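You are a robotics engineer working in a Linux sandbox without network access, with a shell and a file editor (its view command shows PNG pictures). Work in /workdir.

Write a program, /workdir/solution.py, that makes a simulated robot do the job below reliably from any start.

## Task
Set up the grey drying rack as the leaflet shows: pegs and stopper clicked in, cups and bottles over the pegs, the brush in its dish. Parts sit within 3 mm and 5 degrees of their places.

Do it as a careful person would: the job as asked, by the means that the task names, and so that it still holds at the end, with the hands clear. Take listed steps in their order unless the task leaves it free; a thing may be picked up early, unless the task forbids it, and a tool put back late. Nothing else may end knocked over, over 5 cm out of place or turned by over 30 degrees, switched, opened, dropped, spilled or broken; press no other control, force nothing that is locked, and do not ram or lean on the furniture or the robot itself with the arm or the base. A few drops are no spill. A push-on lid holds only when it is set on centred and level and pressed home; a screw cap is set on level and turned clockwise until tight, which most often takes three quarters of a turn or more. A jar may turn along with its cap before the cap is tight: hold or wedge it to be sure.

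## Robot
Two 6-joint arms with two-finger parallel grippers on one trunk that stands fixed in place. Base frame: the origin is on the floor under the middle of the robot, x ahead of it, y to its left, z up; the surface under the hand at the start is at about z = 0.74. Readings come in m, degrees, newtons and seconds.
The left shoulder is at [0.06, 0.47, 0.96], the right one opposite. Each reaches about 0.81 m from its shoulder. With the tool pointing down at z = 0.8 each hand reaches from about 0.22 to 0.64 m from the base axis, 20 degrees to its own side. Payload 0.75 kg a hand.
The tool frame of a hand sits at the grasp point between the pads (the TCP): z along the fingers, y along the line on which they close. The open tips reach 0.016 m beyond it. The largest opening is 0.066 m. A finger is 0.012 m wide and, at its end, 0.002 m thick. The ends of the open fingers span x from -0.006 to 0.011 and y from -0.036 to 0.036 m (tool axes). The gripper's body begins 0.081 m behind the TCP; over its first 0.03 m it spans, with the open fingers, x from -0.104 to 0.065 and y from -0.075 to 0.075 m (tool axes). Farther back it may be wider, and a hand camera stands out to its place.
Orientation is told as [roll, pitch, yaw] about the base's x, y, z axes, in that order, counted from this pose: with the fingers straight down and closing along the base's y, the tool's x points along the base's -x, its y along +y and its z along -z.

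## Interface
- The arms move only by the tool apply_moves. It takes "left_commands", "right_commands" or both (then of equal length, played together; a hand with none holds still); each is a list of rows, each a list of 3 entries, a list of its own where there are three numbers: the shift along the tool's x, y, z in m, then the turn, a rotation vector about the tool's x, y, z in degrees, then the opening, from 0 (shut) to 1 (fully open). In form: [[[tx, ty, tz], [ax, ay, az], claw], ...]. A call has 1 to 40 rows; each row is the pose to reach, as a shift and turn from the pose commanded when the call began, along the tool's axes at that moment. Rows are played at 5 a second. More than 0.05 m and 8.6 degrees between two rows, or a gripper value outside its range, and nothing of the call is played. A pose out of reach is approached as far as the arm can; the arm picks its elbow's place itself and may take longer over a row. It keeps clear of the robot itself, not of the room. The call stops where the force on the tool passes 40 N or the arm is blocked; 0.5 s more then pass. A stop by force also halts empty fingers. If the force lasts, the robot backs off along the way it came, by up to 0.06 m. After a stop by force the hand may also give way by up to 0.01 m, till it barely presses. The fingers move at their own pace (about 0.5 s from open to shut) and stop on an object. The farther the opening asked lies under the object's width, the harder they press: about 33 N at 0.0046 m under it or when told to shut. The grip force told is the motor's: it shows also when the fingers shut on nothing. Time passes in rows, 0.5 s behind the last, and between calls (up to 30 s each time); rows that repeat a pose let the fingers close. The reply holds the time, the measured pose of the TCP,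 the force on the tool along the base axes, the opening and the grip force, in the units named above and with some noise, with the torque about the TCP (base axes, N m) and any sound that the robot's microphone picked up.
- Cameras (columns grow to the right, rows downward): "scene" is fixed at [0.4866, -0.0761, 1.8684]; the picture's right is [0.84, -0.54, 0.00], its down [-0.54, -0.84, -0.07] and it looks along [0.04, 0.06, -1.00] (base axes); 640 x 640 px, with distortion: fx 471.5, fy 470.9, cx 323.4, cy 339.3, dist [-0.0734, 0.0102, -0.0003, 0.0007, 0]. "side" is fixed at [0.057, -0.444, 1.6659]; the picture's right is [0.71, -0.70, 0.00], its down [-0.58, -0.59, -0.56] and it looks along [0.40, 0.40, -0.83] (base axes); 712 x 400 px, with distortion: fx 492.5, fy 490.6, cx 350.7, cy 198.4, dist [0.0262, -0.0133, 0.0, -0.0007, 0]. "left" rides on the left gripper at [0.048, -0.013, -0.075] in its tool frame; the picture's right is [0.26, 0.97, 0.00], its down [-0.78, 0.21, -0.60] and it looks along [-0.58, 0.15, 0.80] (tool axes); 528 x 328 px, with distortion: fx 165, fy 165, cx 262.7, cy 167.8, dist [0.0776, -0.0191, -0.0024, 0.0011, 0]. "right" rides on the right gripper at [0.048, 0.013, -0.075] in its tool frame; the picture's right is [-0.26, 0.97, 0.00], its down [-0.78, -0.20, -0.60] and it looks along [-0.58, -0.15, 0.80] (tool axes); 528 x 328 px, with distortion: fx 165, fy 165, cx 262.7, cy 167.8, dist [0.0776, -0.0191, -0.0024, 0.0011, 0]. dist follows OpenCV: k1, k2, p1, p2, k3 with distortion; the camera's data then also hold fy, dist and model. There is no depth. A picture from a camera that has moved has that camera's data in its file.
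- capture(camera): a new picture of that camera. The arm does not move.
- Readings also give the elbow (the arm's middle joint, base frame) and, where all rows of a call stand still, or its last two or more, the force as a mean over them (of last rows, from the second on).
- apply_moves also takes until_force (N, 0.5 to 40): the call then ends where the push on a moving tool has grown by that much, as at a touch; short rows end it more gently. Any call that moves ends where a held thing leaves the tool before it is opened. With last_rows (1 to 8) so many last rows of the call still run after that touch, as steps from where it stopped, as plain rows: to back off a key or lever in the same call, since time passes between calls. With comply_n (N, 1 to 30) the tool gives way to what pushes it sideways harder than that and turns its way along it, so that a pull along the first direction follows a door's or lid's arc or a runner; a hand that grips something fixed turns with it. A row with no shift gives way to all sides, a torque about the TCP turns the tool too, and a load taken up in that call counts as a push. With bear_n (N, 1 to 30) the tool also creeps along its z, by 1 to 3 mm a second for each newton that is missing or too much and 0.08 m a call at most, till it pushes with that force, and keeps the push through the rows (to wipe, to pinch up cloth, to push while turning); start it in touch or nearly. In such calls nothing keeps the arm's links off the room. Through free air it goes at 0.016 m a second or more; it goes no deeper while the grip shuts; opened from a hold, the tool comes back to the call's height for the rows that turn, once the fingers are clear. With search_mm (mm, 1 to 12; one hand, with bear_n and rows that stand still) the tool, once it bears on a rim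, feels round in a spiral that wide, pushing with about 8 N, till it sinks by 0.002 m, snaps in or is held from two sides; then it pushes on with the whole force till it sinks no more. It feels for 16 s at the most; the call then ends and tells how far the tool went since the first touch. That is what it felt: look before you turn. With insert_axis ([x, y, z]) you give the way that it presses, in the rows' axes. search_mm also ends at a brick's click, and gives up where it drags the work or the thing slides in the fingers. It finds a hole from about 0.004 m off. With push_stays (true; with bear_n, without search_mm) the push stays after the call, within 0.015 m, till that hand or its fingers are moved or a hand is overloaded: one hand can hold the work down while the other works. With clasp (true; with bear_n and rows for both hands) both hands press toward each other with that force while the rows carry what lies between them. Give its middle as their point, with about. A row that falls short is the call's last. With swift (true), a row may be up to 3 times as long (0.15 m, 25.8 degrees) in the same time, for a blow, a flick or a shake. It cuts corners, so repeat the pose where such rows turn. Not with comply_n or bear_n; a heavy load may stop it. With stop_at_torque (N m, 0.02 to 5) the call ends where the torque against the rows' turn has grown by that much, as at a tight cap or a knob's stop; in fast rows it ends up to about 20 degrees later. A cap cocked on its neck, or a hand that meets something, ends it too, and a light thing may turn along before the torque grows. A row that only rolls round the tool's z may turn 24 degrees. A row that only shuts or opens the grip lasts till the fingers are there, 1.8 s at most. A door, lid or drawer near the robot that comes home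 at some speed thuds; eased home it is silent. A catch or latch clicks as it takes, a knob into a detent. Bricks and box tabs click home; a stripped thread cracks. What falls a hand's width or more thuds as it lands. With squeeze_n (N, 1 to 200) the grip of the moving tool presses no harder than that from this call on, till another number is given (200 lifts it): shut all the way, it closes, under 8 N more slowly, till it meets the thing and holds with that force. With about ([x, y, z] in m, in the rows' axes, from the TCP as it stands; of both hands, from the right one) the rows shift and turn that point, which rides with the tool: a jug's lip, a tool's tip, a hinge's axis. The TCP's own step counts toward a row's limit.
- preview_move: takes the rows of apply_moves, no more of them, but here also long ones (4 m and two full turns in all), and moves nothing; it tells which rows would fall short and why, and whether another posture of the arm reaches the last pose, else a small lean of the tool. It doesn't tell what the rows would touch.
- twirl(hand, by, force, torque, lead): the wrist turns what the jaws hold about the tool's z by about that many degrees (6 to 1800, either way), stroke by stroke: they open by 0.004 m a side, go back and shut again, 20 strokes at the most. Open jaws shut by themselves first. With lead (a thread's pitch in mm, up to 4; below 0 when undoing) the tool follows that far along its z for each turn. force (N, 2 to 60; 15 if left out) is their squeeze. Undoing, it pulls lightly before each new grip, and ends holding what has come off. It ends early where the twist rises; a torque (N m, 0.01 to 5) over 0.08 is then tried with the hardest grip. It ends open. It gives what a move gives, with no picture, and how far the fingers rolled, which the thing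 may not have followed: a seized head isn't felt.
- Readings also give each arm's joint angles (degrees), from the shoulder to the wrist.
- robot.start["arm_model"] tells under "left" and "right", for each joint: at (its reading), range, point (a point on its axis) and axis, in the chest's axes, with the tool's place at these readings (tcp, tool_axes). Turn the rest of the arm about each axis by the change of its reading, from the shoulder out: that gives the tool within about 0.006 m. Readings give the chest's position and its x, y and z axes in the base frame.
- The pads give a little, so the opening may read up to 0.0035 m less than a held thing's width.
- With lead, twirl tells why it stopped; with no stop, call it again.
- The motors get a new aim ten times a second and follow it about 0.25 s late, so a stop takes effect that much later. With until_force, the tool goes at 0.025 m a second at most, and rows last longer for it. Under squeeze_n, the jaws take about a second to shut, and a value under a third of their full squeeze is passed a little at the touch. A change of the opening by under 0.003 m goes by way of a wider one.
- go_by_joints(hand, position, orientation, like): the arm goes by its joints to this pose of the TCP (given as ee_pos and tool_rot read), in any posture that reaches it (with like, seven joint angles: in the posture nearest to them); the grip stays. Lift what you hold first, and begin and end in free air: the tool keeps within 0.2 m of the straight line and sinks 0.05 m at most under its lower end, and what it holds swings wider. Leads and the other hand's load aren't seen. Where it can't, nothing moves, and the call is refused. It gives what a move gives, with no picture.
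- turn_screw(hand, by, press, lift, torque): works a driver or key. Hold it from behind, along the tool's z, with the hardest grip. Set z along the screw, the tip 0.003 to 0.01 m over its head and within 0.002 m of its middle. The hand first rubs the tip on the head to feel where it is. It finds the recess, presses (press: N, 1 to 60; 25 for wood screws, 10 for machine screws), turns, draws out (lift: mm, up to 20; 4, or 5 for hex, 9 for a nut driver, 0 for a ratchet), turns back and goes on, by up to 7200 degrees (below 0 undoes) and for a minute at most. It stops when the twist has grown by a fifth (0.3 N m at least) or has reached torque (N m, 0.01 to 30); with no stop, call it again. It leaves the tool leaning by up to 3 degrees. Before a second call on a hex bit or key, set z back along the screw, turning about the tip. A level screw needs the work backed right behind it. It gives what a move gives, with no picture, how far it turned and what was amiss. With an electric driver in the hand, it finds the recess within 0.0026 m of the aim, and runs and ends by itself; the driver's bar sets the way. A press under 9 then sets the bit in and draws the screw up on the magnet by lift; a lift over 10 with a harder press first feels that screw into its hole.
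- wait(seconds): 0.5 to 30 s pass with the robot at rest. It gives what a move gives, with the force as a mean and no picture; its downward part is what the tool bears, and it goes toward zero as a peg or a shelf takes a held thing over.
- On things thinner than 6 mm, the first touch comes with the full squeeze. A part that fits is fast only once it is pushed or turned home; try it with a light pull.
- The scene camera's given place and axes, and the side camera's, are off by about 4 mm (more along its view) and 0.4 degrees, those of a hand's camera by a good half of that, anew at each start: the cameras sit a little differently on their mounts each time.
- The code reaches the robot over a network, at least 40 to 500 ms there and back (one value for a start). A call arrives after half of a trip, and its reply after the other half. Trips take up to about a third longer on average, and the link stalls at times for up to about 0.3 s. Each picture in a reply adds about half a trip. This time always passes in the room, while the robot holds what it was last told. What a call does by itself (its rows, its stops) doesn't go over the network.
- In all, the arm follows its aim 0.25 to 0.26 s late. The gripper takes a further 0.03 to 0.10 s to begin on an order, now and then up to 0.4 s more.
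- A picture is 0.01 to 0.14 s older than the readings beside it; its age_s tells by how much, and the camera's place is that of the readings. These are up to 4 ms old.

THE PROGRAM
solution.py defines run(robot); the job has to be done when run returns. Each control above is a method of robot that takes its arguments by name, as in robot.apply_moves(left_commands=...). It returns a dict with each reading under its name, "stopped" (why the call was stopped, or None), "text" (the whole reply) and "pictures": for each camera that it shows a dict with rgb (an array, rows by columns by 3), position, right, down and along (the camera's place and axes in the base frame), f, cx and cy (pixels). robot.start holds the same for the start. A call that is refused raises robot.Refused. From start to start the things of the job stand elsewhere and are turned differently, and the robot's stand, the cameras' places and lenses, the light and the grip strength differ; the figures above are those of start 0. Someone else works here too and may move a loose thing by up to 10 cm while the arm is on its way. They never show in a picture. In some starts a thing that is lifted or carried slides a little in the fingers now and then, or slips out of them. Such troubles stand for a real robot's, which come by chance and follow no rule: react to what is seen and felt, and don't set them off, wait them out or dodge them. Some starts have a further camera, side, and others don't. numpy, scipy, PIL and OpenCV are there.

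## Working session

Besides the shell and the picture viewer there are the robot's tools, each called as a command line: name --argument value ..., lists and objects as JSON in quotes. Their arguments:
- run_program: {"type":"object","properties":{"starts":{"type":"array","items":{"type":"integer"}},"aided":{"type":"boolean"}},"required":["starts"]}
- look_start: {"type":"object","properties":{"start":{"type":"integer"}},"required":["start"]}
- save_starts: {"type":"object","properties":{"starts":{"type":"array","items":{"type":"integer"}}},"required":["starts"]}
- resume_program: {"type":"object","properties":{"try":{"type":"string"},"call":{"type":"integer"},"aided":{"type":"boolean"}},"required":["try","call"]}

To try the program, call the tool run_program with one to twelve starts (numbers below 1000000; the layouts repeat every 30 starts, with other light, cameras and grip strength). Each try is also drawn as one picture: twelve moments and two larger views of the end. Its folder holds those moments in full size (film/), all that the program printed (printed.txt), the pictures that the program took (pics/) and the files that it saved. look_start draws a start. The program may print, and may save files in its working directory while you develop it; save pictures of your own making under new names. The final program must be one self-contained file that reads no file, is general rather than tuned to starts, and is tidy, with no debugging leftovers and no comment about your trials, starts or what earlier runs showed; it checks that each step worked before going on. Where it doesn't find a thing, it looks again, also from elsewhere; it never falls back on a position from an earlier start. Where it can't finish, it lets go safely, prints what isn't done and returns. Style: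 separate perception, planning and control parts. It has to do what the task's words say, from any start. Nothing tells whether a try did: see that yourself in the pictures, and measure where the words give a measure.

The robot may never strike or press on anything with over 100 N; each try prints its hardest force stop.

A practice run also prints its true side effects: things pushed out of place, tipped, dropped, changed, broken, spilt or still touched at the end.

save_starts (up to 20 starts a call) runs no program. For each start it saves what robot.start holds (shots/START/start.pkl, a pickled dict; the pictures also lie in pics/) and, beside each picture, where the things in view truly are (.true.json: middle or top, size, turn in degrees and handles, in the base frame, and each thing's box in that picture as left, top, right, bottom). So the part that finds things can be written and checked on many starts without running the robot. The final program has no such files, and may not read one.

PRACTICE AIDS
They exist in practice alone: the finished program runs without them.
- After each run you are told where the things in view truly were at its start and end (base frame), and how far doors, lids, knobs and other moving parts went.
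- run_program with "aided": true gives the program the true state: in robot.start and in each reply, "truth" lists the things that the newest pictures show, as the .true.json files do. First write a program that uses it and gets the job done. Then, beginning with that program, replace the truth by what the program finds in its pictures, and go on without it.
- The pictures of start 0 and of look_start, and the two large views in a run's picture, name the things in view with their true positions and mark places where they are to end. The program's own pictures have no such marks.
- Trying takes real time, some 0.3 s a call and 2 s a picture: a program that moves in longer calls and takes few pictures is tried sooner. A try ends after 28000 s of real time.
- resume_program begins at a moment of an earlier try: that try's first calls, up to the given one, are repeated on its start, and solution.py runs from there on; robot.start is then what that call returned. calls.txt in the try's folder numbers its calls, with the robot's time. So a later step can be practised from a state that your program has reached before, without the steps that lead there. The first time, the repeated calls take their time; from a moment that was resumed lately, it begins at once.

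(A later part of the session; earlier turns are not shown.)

```bash
cd /workdir && wc -l src/*.py && cat src/50_job.py
```

```text
    13 src/00_head.py
   107 src/05_model.py
   203 src/10_geometry.py
   299 src/20_vision.py
   100 src/22_things.py
   179 src/23_scene.py
    69 src/25_calib.py
   118 src/27_world.py
   320 src/30_plan.py
   184 src/40_control.py
   421 src/45_skills.py
   298 src/50_job.py
  2311 total
# ----------------------------------------------------------------------------
# The job
# ----------------------------------------------------------------------------

WORK_PLACE = Pose([0.39, -0.005, TABLE_Z + RACK_FLOOR])
PLACING = (0.0016, 0.0018, 0.002, 0.0023)       # how far off its seat a part may be, at each further look
CHECKING = (0.0021, 0.0018, 0.002, 0.0023)
SWINGS = (0, 0, 30, -30, 55, -55)               # how far the grasps are varied at each attempt
FINGER_ROOM = 0.045


class Job:
    def __init__(self, robot):
        self.rig, self.world = Rig(robot), World()
        self.skills = Skills(self.rig, self.world)
        self.swing = 0

    def do(self):
        if RESUME: return self.go_on()  # DEV
        self.get_ready()
        checkpoint(self, "ready")  # DEV
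        for shape in (DISH, BRUSH):
            self.persist(self.ferry, shape)
        self.go_on()  # DEV
    def go_on(self):  # DEV
        self.assemble()
        report(self, "assembled")  # DEV
        self.check_all()
        self.persist(self.free_hands)
        report(self, "checked")  # DEV

    # --- when things go wrong

    def persist(self, step, *arguments):
        """Do a step, clearing up and trying again a little differently if it goes wrong."""
        for attempt, self.swing in enumerate(SWINGS, 1):
            try:
                return step(*arguments)
            except Trouble as trouble:
                note("TROUBLE", trouble)  # DEV
                if attempt == len(SWINGS):
                    raise
                print(f"Trying again, because {trouble}.")
                self.recover()

    def recover(self):
        """Free the hands, take them out of the way and find the rack and the parts again."""
        for _ in range(3):
            try:
                self.free_hands()
                self.world.survey(self.skills.locate_rack())
                return
            except Trouble as trouble:
                note("TROUBLE in recovery", trouble)  # DEV
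                print(f"Clearing up again, because {trouble}.")

    def free_hands(self):
        skills, load = self.skills, self.skills.load
        if load and load.is_held():
            load.plan = GraspPlanner(self.world, load.plan.shape).putting_down(load.arm, load.plan.tilt) or load.plan
            skills.put_on_table()
        skills.load = None
        for arm in self.rig.arms:
            if arm.pose.p[2] < 0.9:
                skills.open(arm)
                self.rig.move(arm, backed_off(arm.pose, 0.04), speed=STEADY)
            skills.park(arm)
            skills.open(arm)

    # --- getting ready

    def get_ready(self):
        rig, skills = self.rig, self.skills
        for arm in rig.arms:
            rig.go_by_joints(arm, skills.rest_pose(arm))
        self.persist(self.first_look)
        for arm in rig.arms:
            self.persist(skills.find_fingers, arm)
            self.persist(skills.calibrate, arm)
        skills.centre_on_arms()

    def first_look(self):
        view = self.skills.locate_rack()
        self.rig.gains["scene"] = grey_balance(view, self.world.rack)
        self.world.survey(self.rig.scene_view())

    # --- moving parts about

    def planner(self, thing):
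        return GraspPlanner(self.world, thing.shape, thing, self.swing)

    def choose(self, things, targets, lift, arms):
        """Of some upright things the one easiest to bring to one of some targets: (thing, plan or None)."""
        chosen, best = things[0], None
        for thing in things:
            plan = self.planner(thing).transfer(arms, thing.pose, targets, lift)
            if plan and (not best or plan.cost < best.cost):
                chosen, best = thing, plan
            if best and best.cost < 2:
                break
        if best: note("PLAN", chosen.shape.name, mm(chosen.pose.p), best.arm.side, best.tilt, round(best.take_azimuth), round(best.put_azimuth), "cost %.1f" % best.cost)  # DEV
        return chosen, best

    def pick(self, things, targets, lift, arms):
        """Grip the one of some things that is easiest to bring to a target, first righting or shifting it if need be."""
        for _ in range(6):
            thing, plan = self.choose(self.upright(things), targets, lift, arms)
            if not plan:
                thing = self.relay(thing, targets, lift, arms)
            elif self.skills.take(thing, plan):
                return plan
            things = [thing]
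        raise Trouble(f"the {things[0].shape.name} cannot be picked up")

    def upright(self, things):
        """Some things as they are, or only the first if that has had to be stood up."""
        for _ in range(8):
            if not things[0].fallen:
                return things
            things = [self.right(things[0])]
        raise Trouble(f"the {things[0].shape.name} cannot be stood up")

    def right(self, thing):
        """Stand a fallen part up or, where that takes two grips, lay it ready; it is handed back."""
        arms, planner = self.rig.arms, self.planner(thing)
        self.skills.examine(thing, planner.looks(arms, thing.pose))
        if not thing.fallen:
            return thing
        return self.carry(thing, planner.rescue(arms, thing.pose))

    def relay(self, thing, targets, lift, arms):
        """Bring a part to a spot from which it can be taken to one of the targets; it is handed back."""
        planner = self.planner(thing)
        spots = [spot for spot in planner.any_spots() if planner.transfer(arms, spot, targets, lift)]
        return self.carry(thing, planner.transfer(self.rig.arms, thing.pose, spots, cramped=True))

    def carry(self, thing, plan):
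        """Move a part by a plan or, if there is none, make room round it; it is handed back."""
        if not plan:
            self.make_room(thing)
            return thing
        note("CARRY", thing.shape.name, mm(thing.pose.p), "lean %.0f to %.0f" % (thing.pose.lean, heading(thing.pose.axis)), plan.arm.side, plan.tilt, round(plan.take_azimuth), round(plan.put_azimuth), mm(plan.target.p), "lean %.0f cost %.1f" % (plan.target.lean, plan.cost))  # DEV
        return self.skills.put_on_table() if self.skills.take(thing, plan) else thing

    def make_room(self, thing):
        """Take away the nearest part that can be moved from beside one that the fingers cannot get at."""
        world, points = self.world, thing.pose.apply(solid_points(thing.shape))
        for shape, seat in world.standing():
            if distance_to_things(points, [(shape, world.place_of(seat))]) < FINGER_ROOM:
                world.unfit(shape, seat)
        gaps = {other: distance_to_things(points, [(other.shape, other.pose)]) for other in world.loose if other is not thing}
        for other in sorted(gaps, key=gaps.get):
            plan = gaps[other] < FINGER_ROOM and self.planner(other).clearing(self.rig.arms, other.pose, thing.middle)
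            if plan:
                self.carry(other, plan)
                return
        raise Trouble(f"there is no way to move the {thing.shape.name}")

    def set_aside(self, thing, spots, arm):
        free = self.planner(thing).free_spots(spots)[:5]
        if not free:
            raise Trouble(f"there is no room to put the {thing.shape.name} down")
        self.pick([thing], free, 0.03, [arm])
        self.skills.put_on_table()

    def ferry(self, shape):
        """Pass a part across the table to the right arm, which alone can reach its place on the rack."""
        rig = self.rig
        for _ in range(4):
            thing = self.skills.look_for(shape)[0]
            if thing.pose.p[1] < -0.2:
                return
            if thing.pose.p[1] > 0.1:
                self.set_aside(thing, MIDDLE_SPOTS, rig.left)
            else:
                self.set_aside(thing, SIDE_SPOTS * [1, -1], rig.right)
        raise Trouble(f"the {shape.name} cannot be brought across")

    def fetch_rack(self):
        """Draw the rack to where both arms reach all of it, first taking things out of its way."""
        world, rig = self.world, self.rig
        world.survey(rig.scene_view())
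        for thing in list(world.loose):
            if in_way_of_rack(thing.shape, thing.pose, world.rack, WORK_PLACE):
                arm = rig.left if thing.shape in CLICK else rig.right
                self.set_aside(thing, SIDE_SPOTS * [1, arm.sign], arm)
        way = way_to_rim(rig.arms, world.rack)
        if not way:
            raise Trouble("the rack is out of reach")
        self.skills.draw_rack(*way, WORK_PLACE)
        if np.linalg.norm(world.rack.p - WORK_PLACE.p) > 0.025:
            raise Trouble("the rack has not come along")

    # --- fitting the parts

    def assemble(self):
        for _ in range(2 * len(LEAFLET)):
            if not self.world.steps_left():
                return
            checkpoint(self, "step %d" % len(self.world.fitted))  # DEV
            self.persist(self.fit_part, *self.world.steps_left()[0])
        raise Trouble("parts keep having to come off again")

    def fit_part(self, shape, seat):
        world, skills = self.world, self.skills
        if np.linalg.norm(world.rack.p - WORK_PLACE.p) > 0.025 and all(part in CLICK for part, _ in world.fitted):
            self.fetch_rack()
        place = world.place_of(seat)
        for thing in world.loose:
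            if thing.shape is shape and shape not in CLICK and np.linalg.norm((thing.pose.p - place.p)[:2]) < 0.006:
                if thing.pose.lean < 20:
                    return self.set_right(thing, seat, None, CHECKING)
        things = skills.look_for(shape)
        knocked = world.clicked_near(things[0]) if things[0].fallen else []
        things = self.upright(things)
        for item in knocked:
            self.check_click(*item)
        if np.any(world.steps_left()[0][1].p != seat.p):
            return      # earlier parts have had to make room, and go back first
        plan = self.pick(things, [place], WAY_IN[shape][0] + HOVER, self.rig.arms)
        skills.lift_clear()
        skills.bring_over(seat)
        if shape in CLICK:
            self.click_in(shape, seat, plan)
        else:
            self.set_right(skills.set_down(skills.aim_at(seat, 0.002)), seat, plan, PLACING)

    def click_in(self, shape, seat, plan):
        self.rig.clicked = False
        for reach in (0.0, 0.0, -0.0025, 0.0025):
            thing = self.skills.start_in(seat, rot_z(plan.put_azimuth) @ [reach, 0, 0])
            if thing:
                return self.press_in(thing, seat, plan)
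        raise Trouble(f"the {shape.name} does not go on")

    def press_in(self, thing, seat, plan):
        """Press a part that sits on its seat until it is heard to click or is seen to be home."""
        world, skills, shape, offset = self.world, self.skills, thing.shape, np.zeros(3)
        for _ in range(4):
            thing.pose = world.place_of(seat)
            height = skills.press_home(shape, thing.pose, plan, offset)
            if self.rig.clicked:
                return world.fit(thing, seat)
            seen = skills.inspect(thing, plan)
            if abs(height) < 0.001 and seen.lean < 1 and np.linalg.norm(seen.p - seat.p) < 0.001:
                return world.fit(thing, seat)
            offset = -0.003 * unit(world.rack.R @ seen.axis * [1, 1, 0]) * (seen.lean > 1)
        raise Trouble(f"the {shape.name} does not click in")

    def check_click(self, shape, seat):
        """Look at a clicked part that may have been knocked, and press it in again if it has come loose."""
        thing = Thing(shape, self.world.place_of(seat))
        plan = self.planner(thing).transfer(self.rig.arms, thing.pose, [thing.pose], 0.005)
        note("CHECK CLICK", shape.name, mm(seat.p), bool(plan))  # DEV
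        if not plan:
            return
        self.skills.open(plan.arm)
        seen = self.skills.inspect(thing, plan)
        if seen.lean > 3 or seen.p[2] - seat.p[2] > 0.0015:
            self.rig.clicked = False
            self.press_in(self.world.unfit(shape, seat), seat, plan)

    def set_right(self, thing, seat, plan, tolerances):
        """Check a part that stands at its seat, and shift it until it sits right."""
        world, skills, shape = self.world, self.skills, thing.shape
        if not plan or plan.tilt > 30 or shape.height > 0.1:
            plan = self.planner(thing).transfer(self.rig.arms, Pose(thing.pose.p), [world.place_of(seat)], 0.005)
        if not plan:
            raise Trouble(f"there is no way to reach the {shape.name}")
        for look, tolerance in enumerate(tolerances, 1):
            seen = skills.inspect(thing, plan)
            miss = seen.p - seat.p
            note("RESULT", shape.name, mm(miss), "lean %.1f" % seen.lean)  # DEV
            if np.hypot(*miss[:2]) < tolerance and miss[2] < 0.002 and seen.lean < 3:
                return world.fit(thing, Pose([*seen.p[:2], seat.p[2]]))
            shifting = Transfer(plan.arm, shape, plan.tilt, plan.put_azimuth - thing.pose.yaw, plan.put_azimuth, plan.target)
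            if look < len(tolerances) and skills.take(thing, shifting):
                skills.move(plan.arm, plan.arm.pose.raised(0.005), speed=SLOW)
                thing = skills.set_down(skills.aim_at(seat, 0.0015))
        raise Trouble(f"the {shape.name} does not sit right")

    def check_all(self):
        """Look once more at each part that only stands on the rack, in case a later one has shifted it."""
        for shape, seat in self.world.standing():
            self.world.unfit(shape, seat)
            self.assemble()


def run(robot):
    robot = spy(robot)  # DEV
    job = Job(robot)
    job = resumed(job)  # DEV
    try:
        job.do()
    except Trouble as trouble:
        job.recover()
        print(f"Stopped, because {trouble}.")
        print("Not done:", ", ".join(shape.name for shape, _ in job.world.steps_left()) or "taking the hands away")
```

```bash
cd /workdir && cat src/27_world.py && cat tmp/knock.py && cat dev/build.py
```

```text
class Thing:
    """A loose part, where it was last seen."""

    def __init__(self, shape, pose):
        self.shape, self.pose = shape, pose

    @property
    def fallen(self):
        return self.pose.lean > 1

    @property
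    def middle(self):
        return middle_of(self.shape, self.pose)


class World:
    """What is known of the table: the rack, what is on it, and the parts still loose."""

    def __init__(self):
        self.rack = None
        self.fitted = []
        self.loose = []
        self.vacated = []       # parts as they stood before they were taken
        self.dismissed = []     # what seemed to be a part, but was not there at a closer look

    def on_rack(self):
        """The (shape, pose on the rack) of all that can be seen standing on it."""
        layers = [(STUD, on_rack(xy)) for xy in STUDS] + [(DRAIN, on_rack(DRAIN_AT)), (RING, on_rack(RING_AT))] + self.fitted
        return [(shape, seat) for k, (shape, seat) in enumerate(layers)
                if not any(np.linalg.norm((seat.p - other.p)[:2]) < 0.01 and above.radius > shape.radius
                           for above, other in layers[k + 1:])]

    def standing(self):
        """The (shape, pose on the rack) of the fitted parts that nothing holds in place."""
        return [(shape, seat) for shape, seat in self.fitted if shape not in CLICK and shape is not DISH]

    def clicked_near(self, thing):
        """The (shape, pose on the rack) of the bare clicked parts that a loose thing lies close to."""
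        return [(shape, seat) for shape, seat in self.on_rack() if shape in CLICK
                and np.linalg.norm((self.place_of(seat).p - thing.middle)[:2]) < 0.045 + thing.shape.height / 2]

    def place_of(self, seat):
        """The pose of an upright part on a seat of the rack."""
        return Pose(self.rack.apply(seat.p))

    def loose_things(self, but=None):
        return [(thing.shape, thing.pose) for thing in self.loose if thing is not but]

    def obstacles(self, but=None):
        return [(shape, self.place_of(seat)) for shape, seat in self.on_rack()] + self.loose_things(but)

    def over_rack(self, points, margin=0.0):
        local = (np.asarray(points)[..., :2] - self.rack.p[:2]) @ self.rack.R[:2, :2]
        return np.all(np.abs(local) < RACK_HALF + margin, -1)

    def ground_at(self, points):
        """The height of the rack's floor, a tray or the table under some points."""
        points = np.asarray(points)
        on_tray = (points[..., 0] > 0.39) & (np.abs(points[..., 1]) > 0.19)
        return np.where(self.over_rack(points), TABLE_Z + RACK_FLOOR, np.where(on_tray, TRAY_Z, TABLE_Z))

    def steps_left(self):
        return [(shape, Pose(place)) for shape, place in LEAFLET
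                if not any(shape is other and np.linalg.norm(place - seat.p) < 0.02 for other, seat in self.fitted)]

    def loose_of(self, shape):
        """The loose parts of a kind; of these only the ones on the rack or fallen, if there are any."""
        things = sorted((thing for thing in self.loose if thing.shape is shape),
                        key=lambda thing: (not thing.fallen, thing.pose.p[0]))
        return [thing for thing in things if self.over_rack(thing.middle) or thing.fallen][:1] or things

    def fit(self, thing, seat):
        self.loose.remove(thing)
        self.fitted.append((thing.shape, seat))

    def unfit(self, shape, seat):
        """Count a fitted part as loose again; it is handed back."""
        self.fitted = [item for item in self.fitted if item[1] is not seat]
        self.loose.append(Thing(shape, self.place_of(seat)))
        return self.loose[-1]

    def vacate(self, thing):
        """A part has been taken up; where it stood upright on the table there is now a known free spot."""
        self.loose.remove(thing)
        if not thing.fallen and not self.over_rack(thing.pose.p):
            self.vacated.append(thing)

    def dismiss(self, thing):
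        self.loose.remove(thing)
        self.dismissed.append(thing)

    def survey(self, view, adding=False):
        """Find the loose parts afresh in a picture, keeping those that it cannot show, or only add to them."""
        missing = [shape for shape, _ in self.steps_left()]
        covers = {shape: cover_of(view, [(other, self.place_of(seat)) for other, seat in self.fitted
                                         if other.colour == shape.colour or other not in (SHORT_PEG, TALL_PEG, DISH)], 1)
                  for shape in missing}
        kept = [(100.0 if adding else 0.1, thing) for thing in self.loose if thing.shape in covers
                and (adding or agreement(view, thing.shape, thing.pose, covers[thing.shape])[1] < 0.7)]
        self.loose = []
        self._admit(missing, kept + [(rating, Thing(shape, pose)) for shape, cover in covers.items()
                                     for rating, pose in find_standing(view, shape, cover, self.ground_at)])
        for shape in dict.fromkeys(missing):
            cover = covers[shape] | cover_of(view, self.loose_things(), 1)
            found = [find_fallen(view, shape, xy, cover, self.ground_at)
                     for xy in candidates(view, shape, TRAY_Z + shape.radius, cover)[:4]]
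            self._admit(missing, [(rating, Thing(shape, pose)) for rating, pose in found])

    def _admit(self, missing, found):
        """Of some (rating, thing) pairs take in the best, as far as such parts are missing and have room."""
        for rating, thing in sorted(found, key=lambda item: -item[0] * item[1].shape.radius ** 2):
            apart = lambda other: np.linalg.norm((thing.middle - other.middle)[:2])
            if (rating > 0 and thing.shape in missing
                    and all(apart(other) > 0.01 for other in self.dismissed if other.shape is thing.shape)
                    and all(apart(other) > (0.01 if thing.fallen else thing.shape.radius + other.shape.radius - 0.008)
                            for other in self.loose)):
                missing.remove(thing.shape)
                self.loose.append(thing)
def _do(self):
    w,rig=self.world,self.rig
    rig.take_in(_SPY[0].start)
    for arm in rig.arms: rig.go_by_joints(arm,self.skills.rest_pose(arm))
    w.vacated=[t for t in w.loose if t.pose.p[1]<0]; w.loose=[]
    w.rack=Pose([0.393,0.002,w.rack.p[2]],rot_z(4))
    w.fitted=[(s,Pose(p)) for s,p in LEAFLET if not (s is ORANGE_CUP and p[1]<0)]
    self.recover()
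    self.go_on()
Job.do=_do
import glob,sys,re
# build.py final | build.py dev [extra.py]
mode=sys.argv[1]
parts=[open(f).read().rstrip('\n')+'\n' for f in sorted(glob.glob('/workdir/src/*.py'))]
if mode=='final':
    out='\n\n'.join(parts); out='\n'.join(l for l in out.split('\n') if not l.endswith('# DEV'))
    out=re.sub(r'\n{4,}','\n\n\n',out)
else:
    out='\n\n'.join(parts[:1]+[open('/workdir/dev/devlib.py').read()]+parts[1:]+[open(f).read() if f.endswith('.py') else 'RESUME=(%r,%s)'%tuple(f.split('@')) for f in sys.argv[2:]])
compile(out,'solution.py','exec'); open('/workdir/solution.py','w').write(out); print(out.count('\n'),'lines')
```

```bash
cd /workdir && cat src/45_skills.py
```

```text
# ----------------------------------------------------------------------------
# Skills: single actions, each guided and checked by the cameras
# ----------------------------------------------------------------------------

class Trouble(Exception):
    """A step has not worked."""


class Load:
    """A part in a hand; grip is its pose in the tool's frame."""

    def __init__(self, plan, shape, grip):
        self.plan, self.arm, self.shape, self.grip = plan, plan.arm, shape, grip

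    @property
    def pose(self):
        return self.arm.pose @ self.grip

    @property
    def tilt(self):
        return heading(-self.grip.axis[[2, 0]])

    def tool_for(self, target):
        """The tool's pose that brings the part to a target pose."""
        R = target.R @ tool_axes(self.plan.put_azimuth, self.plan.tilt)
        R = rot_between(R @ self.grip.axis, target.axis) @ R
        return Pose(target.p - R @ self.grip.p, R)

    def is_held(self):
        return self.arm.gap > 0.5 * self.plan.shape.grip_width

    def points(self):
        """Points on the hand and on the part, both where it is and where it may slide to."""
        part = self.grip.apply(solid_points(self.shape))
        return np.vstack([hand_points(self.arm.gap), part, part - LONGEST_SLIDE * self.arm.pose.R[2]])


class Skills:
    def __init__(self, rig, world):
        self.rig, self.world = rig, world
        self.load = None

    # --- moving about

    @staticmethod
    def rest_pose(arm):
        return Pose([0.25, 0.42 * arm.sign, 0.98], tool_axes(0, 0))

    def move(self, arm, *waypoints, speed=FAST):
        stopped = self.rig.move(arm, *waypoints, speed=speed)
        if stopped:
            raise Trouble(f"the {arm.side} arm {stopped}")

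    def travel(self, arm, goal):
        """Go to a pose over all that stands in the way, the other arm having made room."""
        for other in self.rig.arms:
            if other is not arm:
                self.park(other)
        self.cross(arm, goal)

    def cross(self, arm, goal):
        points = self.load.points() if self.load and self.load.arm is arm else hand_points(arm.gap)
        self.move(arm, *plan_route(arm, goal, points, TABLE_Z + 0.025, self.world.obstacles()))
        note("arrived", arm.side, pstr(goal.step_to(arm.pose)), "loaded" if self.load else "")  # DEV

    def park(self, arm):
        if np.linalg.norm(arm.pose.p - self.rest_pose(arm).p) > 0.04:
            self.cross(arm, self.rest_pose(arm))

    def open(self, arm, gap=FULL_GAP):
        if arm.opening != gap / FULL_GAP:
            self.rig.set_gap(arm, gap)

    # --- calibration

    def find_fingers(self, arm):
        """Measure where the camera sits on the hand, from the open fingers against the bare table."""
        self.open(arm)
        for y in (0.3, 0.2, 0.4):
            self.travel(arm, Pose([0.27, y * arm.sign, 0.9], tool_axes(0, -10)))
            view = View(self.rig.picture(arm.side), arm.calibration.stated_mount)
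            fit = fit_pose(view, lambda pose: finger_marks(view, pose, arm.gap), Pose(), [0.003] * 3 + [1e-5] * 3, 8, (5, 3, 2))
            note("fingers", mm(fit.pose.p), fit.support)  # DEV
            if fit.good(0.6):
                arm.calibration.mount = arm.calibration.stated_mount.shifted(-fit.pose.p)
                return

    def calibrate(self, arm):
        """Look at the bare rack from several sides, to learn where the arm truly is."""
        world, balances = self.world, []
        calibration = arm.calibration = arm.calibration.afresh()
        for x, y, z, azimuth, tilt in ((-0.12, 0.06, 0.88, 0, 0), (-0.09, 0.10, 0.86, -40, 5), (-0.14, 0.05, 0.84, 0, 30),
                                       (-0.06, 0.05, 0.86, -45, 35), (-0.20, -0.04, 0.83, -30, 25),
                                       (-0.07, 0.13, 0.85, -70, 20), (-0.22, 0.12, 0.82, -20, 20),
                                       (-0.04, 0.03, 0.81, -45, 45)):
            goal = Pose([world.rack.p[0] + x, y * arm.sign, z], tool_axes(azimuth * arm.sign, tilt))
            self.travel(arm, within_reach(arm, goal))
            view = self.rig.hand_view(arm)
            if len(calibration.sightings) < 3:
                view.pose = aim_at_studs(view, world.rack.apply(np.c_[STUDS, np.full(len(STUDS), 0.007)])) or view.pose
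            spread = [0.005] * 3 + [0.02] * 3
            fit = fit_pose(view, lambda pose: rack_marks(view, pose, world.on_rack(), ribs=False), world.rack, spread, 6, (4, 3))
            fit = fit_pose(view, lambda pose: rack_marks(view, pose, world.on_rack()), world.rack, spread, 0, (3, 2, 2), fit.pose)
            note("cal", arm.side, pstr(world.rack.step_to(fit.pose)), "%.2f" % fit.support, fit.count)  # DEV
            if fit.good(0.6, 80):
                calibration.learn(arm.q, view.pose, fit, world.rack, np.zeros(6))
                balances.append(grey_balance(view, fit.pose))
        self.park(arm)
        before = world.rack
        self.locate_rack()
        if np.linalg.norm(world.rack.p - before.p) > 0.003 or len(balances) < 5:
            raise Trouble(f"the {arm.side} hand's camera cannot make out the rack")
        world.rack = before
        self.rig.gains[arm.side] = np.median(balances, 0)

    def centre_on_arms(self):
        """What both calibrations put down to the arms' bases is the scene camera's error: move it there."""
        shift = np.mean([arm.calibration.base for arm in self.rig.arms], 0) * [1, 1, 0]
        for arm in self.rig.arms:
            arm.calibration.base[:] -= shift
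        self.rig.scene_shift -= shift
        self.world.rack = self.world.rack.shifted(-shift)

    # --- looking

    def locate_rack(self):
        """Find the rack afresh in a scene picture, which is handed back."""
        world, view = self.world, self.rig.scene_view()
        fits = [fit_rack(view, guess, world.on_rack(), 0.01, 3, ribs=False)
                for guess in (world.rack, find_rack(view, world.on_rack())) if guess]
        fit = max(fits, key=lambda fit: fit.support, default=Fit(None))
        note("rack located", [(mm(fit.pose.p), round(fit.pose.yaw, 1), round(fit.support, 2)) for fit in fits])  # DEV
        if not fit.good(0.5):
            raise Trouble("the rack cannot be made out")
        world.rack = lying_flat(fit.pose)
        return view

    def look_for(self, shape):
        """The loose parts of a kind; if none is seen, it looks again with the hands away, then from the hands."""
        rig, world = self.rig, self.world
        world.survey(rig.scene_view())
        if not world.loose_of(shape):
            for arm in rig.arms:
                self.park(arm)
            world.survey(rig.scene_view())
        for arm in rig.arms:
            for x, y, azimuth, tilt in ((0.24, 0.36, 0, -10), (0.52, 0.36, 0, 10), (0.26, 0.1, -60, 0), (0.45, 0.13, -30, 15)):
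                if not world.loose_of(shape):
                    self.travel(arm, within_reach(arm, Pose([x, y * arm.sign, 0.96], tool_axes(azimuth * arm.sign, tilt))))
                    world.survey(rig.hand_view(arm), adding=True)
        if not world.loose_of(shape):
            world.dismissed.clear()
            raise Trouble(f"the {shape.name} is not in sight")
        return world.loose_of(shape)

    def sight_rack(self, view, doubt, hiding=()):
        """Refine the rack's place from a hand's picture if it shows enough of it, some things hiding a part."""
        world = self.world
        cover = cover_of(view, world.loose_things() + list(hiding), 3)
        if sum(map(len, rack_marks(view, world.rack, world.on_rack(), cover))) < 60:
            note("rack out of sight")  # DEV
            return
        fit = fit_rack(view, world.rack, world.on_rack(), doubt, int(4 + 600 * doubt), cover)
        note("rack seen", pstr(lying_flat(world.rack).step_to(fit.pose)), "%.2f" % fit.support, fit.count)  # DEV
        shot("rack", view, rack_marks(view, fit.pose, world.on_rack(), cover))  # DEV
        if not fit.good(0.5, 25):
            raise Trouble("the rack is not where it was")
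        world.rack = fit.pose

    def recognise(self, arm, thing, doubtful=False):
        """Find a loose thing near its supposed place in a hand's picture, however it lies; tell whether it is there."""
        world, shape, view = self.world, thing.shape, self.rig.hand_view(arm)
        cover = cover_before(view, thing.pose, world.obstacles(thing))
        fit = fit_loose(view, shape, thing.pose, 0.01, 14, cover)
        note("take", shape.name, pstr(thing.pose.step_to(fit.pose)), "%.2f" % fit.support, fit.count)  # DEV
        if doubtful or not fit.good(0.75, 20):
            hidden = cover | cover_of(view, [item for item in world.obstacles(thing) if item[0].colour == shape.colour])
            rating, pose = find_fallen(view, shape, thing.middle[:2], hidden, world.ground_at)
            other = fit_loose(view, shape, pose, 0.003, 0, cover)
            note("or", mm(pose.p), "lean %.0f to %.0f" % (pose.lean, heading(pose.axis)), "rating %.2f support %.2f" % (rating, other.support))  # DEV
            if rating > 0 and other.support > fit.support + (0.0 if doubtful else 0.15):
                fit = other
        shot("take", view, [solid_marks(view, shape, fit.pose, cover)])  # DEV
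        if fit.good(0.45, 20):
            thing.pose = untwisted(right_way_round(view, shape, fit.pose))
        return fit.good(0.45, 20)

    def examine(self, thing, looks):
        """Find out from close by how a thing lies, by two of some (arm, tool pose) looks."""
        seen = 0
        for arm, look in looks:
            self.open(arm)
            self.travel(arm, look)
            seen += self.recognise(arm, thing, doubtful=True)
            if seen == 2:
                break
        if not seen:
            self.world.dismiss(thing)
            raise Trouble(f"the {thing.shape.name} is not where it seemed to be")

    def follow(self, arm, thing, doubt, search):
        """Refine a loose thing's pose from a hand's picture; tell by how much its place has changed."""
        view, shape, before = self.rig.hand_view(arm), thing.shape, thing.middle
        cover = cover_before(view, thing.pose, self.world.obstacles(thing))
        fit = fit_loose(view, shape, thing.pose, doubt, search, cover)
        note("take", shape.name, pstr(thing.pose.step_to(fit.pose)), "%.2f" % fit.support, fit.count)  # DEV
        shot("take", view, [solid_marks(view, shape, fit.pose, cover)])  # DEV
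        if not fit.good(0.45, 20):
            raise Trouble(f"the {shape.name} is not where it was")
        thing.pose = Pose(fit.pose.p, rot_between(thing.pose.axis, fit.pose.axis) @ thing.pose.R)
        return np.linalg.norm(thing.middle - before)

    def sight_load(self):
        """Measure how the held part sits in the fingers, where it may have slid; the picture is handed back."""
        load = self.load
        arm, shape = load.arm, load.shape
        if not load.is_held():
            raise Trouble(f"the {shape.name} is not in the hand")
        view, tool = self.rig.hand_view(arm), arm.pose
        guess = load.pose
        cover = cover_before(view, guess, [item for item in self.world.obstacles() if item[0] in (DISH, RING)])
        fit = fit_solid(view, shape, guess, [0.0015, 0.0015, 0.002] + [0.02] * 3, 4, cover)
        if not fit.good(0.8, 20):
            slid = find_slid(view, shape, tool, load.grip, cover)
            fit = slid if slid.good(max(fit.support + 0.12, 0.6), 20) else fit
        note("held", pstr(guess.step_to(fit.pose)), "%.2f" % fit.support, fit.count, "gap", mm(arm.gap))  # DEV
        shot("held", view, [solid_marks(view, shape, fit.pose, cover)])  # DEV
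        if fit.good(0.45, 20):
            load.grip = tool.inverse() @ fit.pose
        if abs(wrap(load.tilt - load.plan.tilt)) > 12:
            load.plan.tilt = load.tilt
            raise Trouble(f"the {shape.name} has swivelled in the fingers")
        return view

    def inspect(self, thing, plan):
        """Measure a part that stands on the rack, from where a plan would grip it; give its fit on the rack."""
        world, arm, shape = self.world, plan.arm, thing.shape
        post = backed_off(grasp_pose(shape, Pose(thing.pose.p), plan.put_azimuth, plan.tilt), stand_off(shape, plan.tilt))
        if np.linalg.norm(arm.pose.step_to(post) * [1, 1, 1, 0.1, 0.1, 0.1]) > 0.02:
            self.travel(arm, post)
        view, seat = self.rig.hand_view(arm), world.rack.inverse() @ thing.pose
        self.sight_rack(view, 0.003, [(shape, thing.pose.raised(0.003))])
        place = world.place_of(seat)
        cover = cover_before(view, place, world.obstacles(thing))
        fit = fit_solid(view, shape, place, [0.003, 0.003, 0.0003] + [1e-4] * 3, 6, cover)
        askew = max((fit_solid(view, shape, place.raised(height), [0.003] * 3 + [0.06, 0.06, 1e-4], 8, cover)
                     for height in (0, 0.004, 0.008)), key=lambda fit: fit.support)
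        note("inspect", shape.name, pstr(place.step_to(fit.pose)), "%.2f" % fit.support, "| free", pstr(place.step_to(askew.pose)), "%.2f" % askew.support)  # DEV
        if askew.support > fit.support + 0.15:
            fit = askew
        shot("result", view, [solid_marks(view, shape, fit.pose, cover)])  # DEV
        if not fit.good(0.4, 20):
            raise Trouble(f"the {shape.name} is not on its place")
        thing.pose = untwisted(fit.pose)
        return world.rack.inverse() @ fit.pose

    # --- taking and putting

    def take(self, thing, plan):
        """Grip a loose thing; tell whether it has, or has found it lying otherwise than the plan supposed."""
        rig, arm, shape, supposed = self.rig, plan.arm, plan.shape, thing.pose
        back = stand_off(shape, plan.tilt)

        def grasp():
            return grasp_pose(shape, thing.pose, plan.take_azimuth, plan.tilt)

        self.open(arm, plan.opening)
        self.travel(arm, backed_off(grasp(), back))
        if not self.recognise(arm, thing):
            self.world.dismiss(thing)
            raise Trouble(f"the {shape.name} is not where it was")
        shift = np.linalg.norm(thing.pose.p - supposed.p)
        if shift > 0.02 or angle_between(thing.pose.axis, supposed.axis) > (15 if supposed.lean > 1 else 1):
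            return False
        thing.pose.R = rot_between(supposed.axis, thing.pose.axis) @ supposed.R
        if shift > 0.006:
            self.move(arm, backed_off(grasp(), back), speed=STEADY)
            self.follow(arm, thing, 0.005, 8)
        rig.settle(arm, backed_off(grasp(), back), max((plan.opening - shape.grip_width) / 8, 0.0015), 0.005)
        self.move(arm, backed_off(grasp(), 0.002), speed=SLOW)
        if self.follow(arm, thing, 0.002, 5) > 0.005:
            raise Trouble(f"the {shape.name} has moved")
        rig.settle(arm, grasp(), 0.0014, 0.002, 3)
        note("at grasp", pstr(grasp().step_to(arm.pose)))  # DEV
        rig.set_gap(arm, 0.0)
        note("gap", mm(arm.gap), "expected", mm(shape.grip_width), pstr(grasp().step_to(arm.pose)))  # DEV
        if not -0.006 < arm.gap - shape.grip_width < 0.004:
            raise Trouble(f"the fingers have not closed on the {shape.name}")
        grip = arm.pose.inverse() @ thing.pose
        grip.p[1] -= (grip.p + shape.grip_height * grip.axis)[1]
        self.world.vacate(thing)
        self.load = Load(plan, thing.shape, grip)
        return True

    def lift_clear(self):
        """Lift the held part off the table, or clear of what it may stand over on the rack."""
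        load = self.load
        rise = TRAY_Z + 0.02 - load.pose.apply(solid_points(load.shape))[:, 2].min()
        if self.world.over_rack(load.pose.p):
            rise += WAY_IN[load.shape][0]
        if rise > 0:
            self.move(load.arm, within_reach(load.arm, load.arm.pose.raised(rise)), speed=STEADY)
        fault(self, "lifted")  # DEV

    def aim_at(self, seat, doubt):
        """Measure the held part against the rack; give the tool's pose that puts it on its seat."""
        load = self.load
        self.sight_rack(self.sight_load(), doubt, [(load.shape, load.pose)])
        return load.tool_for(self.world.place_of(seat))

    def bring_over(self, seat):
        """Carry the held part over its seat and lower it until it is nearly there."""
        load = self.load
        arm, (lift, near) = load.arm, WAY_IN[load.shape]
        self.travel(arm, load.tool_for(self.world.place_of(seat)).raised(lift + HOVER))
        fault(self, "over")  # DEV
        goal = self.aim_at(seat, 0.004)
        self.move(arm, Pose([*goal.p[:2], arm.pose.p[2]], goal.R), goal.raised(near), speed=2 * SLOW)

    def set_down(self, goal, across=0.0007, highest=0.005):
        """Lower the held part until the tool is at goal, let go and draw back; the part is handed back."""
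        load, arm, shape = self.load, self.load.arm, self.load.shape
        self.rig.settle(arm, goal.raised(0.0012), across, 0.0015, 8)
        note("set down", pstr(goal.step_to(arm.pose)), force(arm))  # DEV
        if not load.is_held():
            raise Trouble(f"the {shape.name} is not in the hand")
        if arm.pose.p[2] > goal.p[2] + highest:
            raise Trouble(f"the {shape.name} does not go down")
        self.open(arm)
        note("released", pstr(goal.step_to(arm.pose)))  # DEV
        pose = untwisted(goal @ load.grip)
        if pose.lean < shape.tipping_lean:
            pose = Pose(pose.p - shape.depth_under(0, pose.lean) * UP)
        thing, self.load = Thing(shape, pose), None
        self.world.loose.append(thing)
        self.move(arm, backed_off(arm.pose, stand_off(load.plan.shape, load.plan.tilt)), speed=2 * SLOW)
        return thing

    def put_on_table(self):
        """Carry the held part to its plan's target and set it down there; the part is handed back."""
        load = self.load
        self.lift_clear()
        self.travel(load.arm, load.tool_for(load.plan.target).raised(HOVER + 0.008))
        self.sight_load()
        return self.set_down(load.tool_for(load.plan.target), 0.004, HOVER)

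    def start_in(self, seat, offset):
        """Push a held part that clicks in a little way onto its seat and let go; None if it does not go on."""
        rig, load = self.rig, self.load
        arm, started = load.arm, CLICK[load.shape][0]
        goal = self.aim_at(seat, 0.002).shifted(offset)
        rig.settle(arm, goal.raised(WAY_IN[load.shape][1]), 0.001, 0.003)
        for depth in (0.0025, 0.0055, 0.0085):
            rig.bear_down(arm, goal.raised(started - depth), goal.p[2] + started)
            note("started", pstr(goal.step_to(arm.pose)), force(arm))  # DEV
            if not load.is_held():
                raise Trouble(f"the {load.shape.name} is not in the hand")
            if arm.pose.p[2] < goal.p[2] + started:
                rig.set_gap(arm, load.shape.grip_width + 0.009)
                thing, self.load = Thing(load.shape, self.world.place_of(seat)), None
                self.world.loose.append(thing)
                return thing
        self.move(arm, goal.raised(WAY_IN[load.shape][1] + 0.003), speed=SLOW)
        return None

    def press_home(self, shape, place, plan, offset):
        """Press a started part in with the fingertips, on its flange or its top; give how high they stopped."""
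        rig, arm, (started, ledge, gap) = self.rig, plan.arm, CLICK[shape]
        R = tool_axes(plan.put_azimuth, plan.tilt)
        home = Pose(place.p + offset + ledge * UP - R @ TIP_CORNER, R)
        if arm.opening == 1:
            rig.set_gap(arm, shape.grip_width + 0.009)
        rig.settle(arm, home.raised(started + 0.005), 0.002, 0.003)
        rig.set_gap(arm, gap)
        bias = np.zeros(3)
        for depth in (-0.003, 0.002, 0.007, 0.011, 0.015, 0.019, 0.023):
            stopped = rig.bear_down(arm, home.raised(-depth).shifted(bias), min(arm.pose.p[2], home.p[2] + 0.007))
            miss = home.step_to(arm.pose)
            note("press", mm(depth), mm(bias), pstr(miss), force(arm), mm(arm.gap))  # DEV
            if stopped or rig.clicked or np.hypot(*miss[:2]) > 0.005 or miss[2] < -0.003:
                break
            bias[:2] -= 0.5 * miss[:2]
        rig.move(arm, home.raised(0.008), speed=2 * SLOW)
        self.open(arm)
        grasp = grasp_pose(shape, place, plan.put_azimuth, plan.tilt)
        self.move(arm, backed_off(grasp, stand_off(shape, plan.tilt)), speed=STEADY)
        return miss[2]

    # --- sliding the rack

    def draw_rack(self, arm, tilt, goal):
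        """Pinch the middle of the front rim and draw the rack to goal."""
        rig, world = self.rig, self.world
        note("rim", arm.side, tilt)  # DEV

        def pinch(rack):
            return rim_pinch(arm, rack, tilt)

        rig.set_gap(arm, 0.02)
        self.travel(arm, pinch(world.rack).raised(0.025))
        self.sight_rack(rig.hand_view(arm), 0.004)
        rig.settle(arm, pinch(world.rack).raised(0.009), 0.003, 0.003)
        rig.settle(arm, pinch(world.rack), 0.003, 0.001)
        rig.set_gap(arm, 0.0)
        note("pinched", pstr(pinch(world.rack).step_to(arm.pose)), force(arm), mm(arm.gap))  # DEV
        lead = np.zeros(3)
        for _ in range(5):
            if arm.gap < 0.002:
                break
            rig.move(arm, pinch(goal).shifted(lead), speed=0.05, free=False)
            miss = (arm.pose.p - pinch(goal).p) * [1, 1, 0]
            note("draw", pstr(pinch(goal).step_to(arm.pose)), force(arm), mm(arm.gap))  # DEV
            if np.linalg.norm(miss) < 0.008:
                break
            lead = np.clip(lead - 0.9 * miss, -0.06, 0.06)
        rig.move(arm, arm.pose, speed=SLOW, free=False)
        rig.set_gap(arm, 0.014)
        self.move(arm, arm.pose.raised(0.04), speed=STEADY)
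        self.open(arm)
        self.park(arm)
        self.locate_rack()
```

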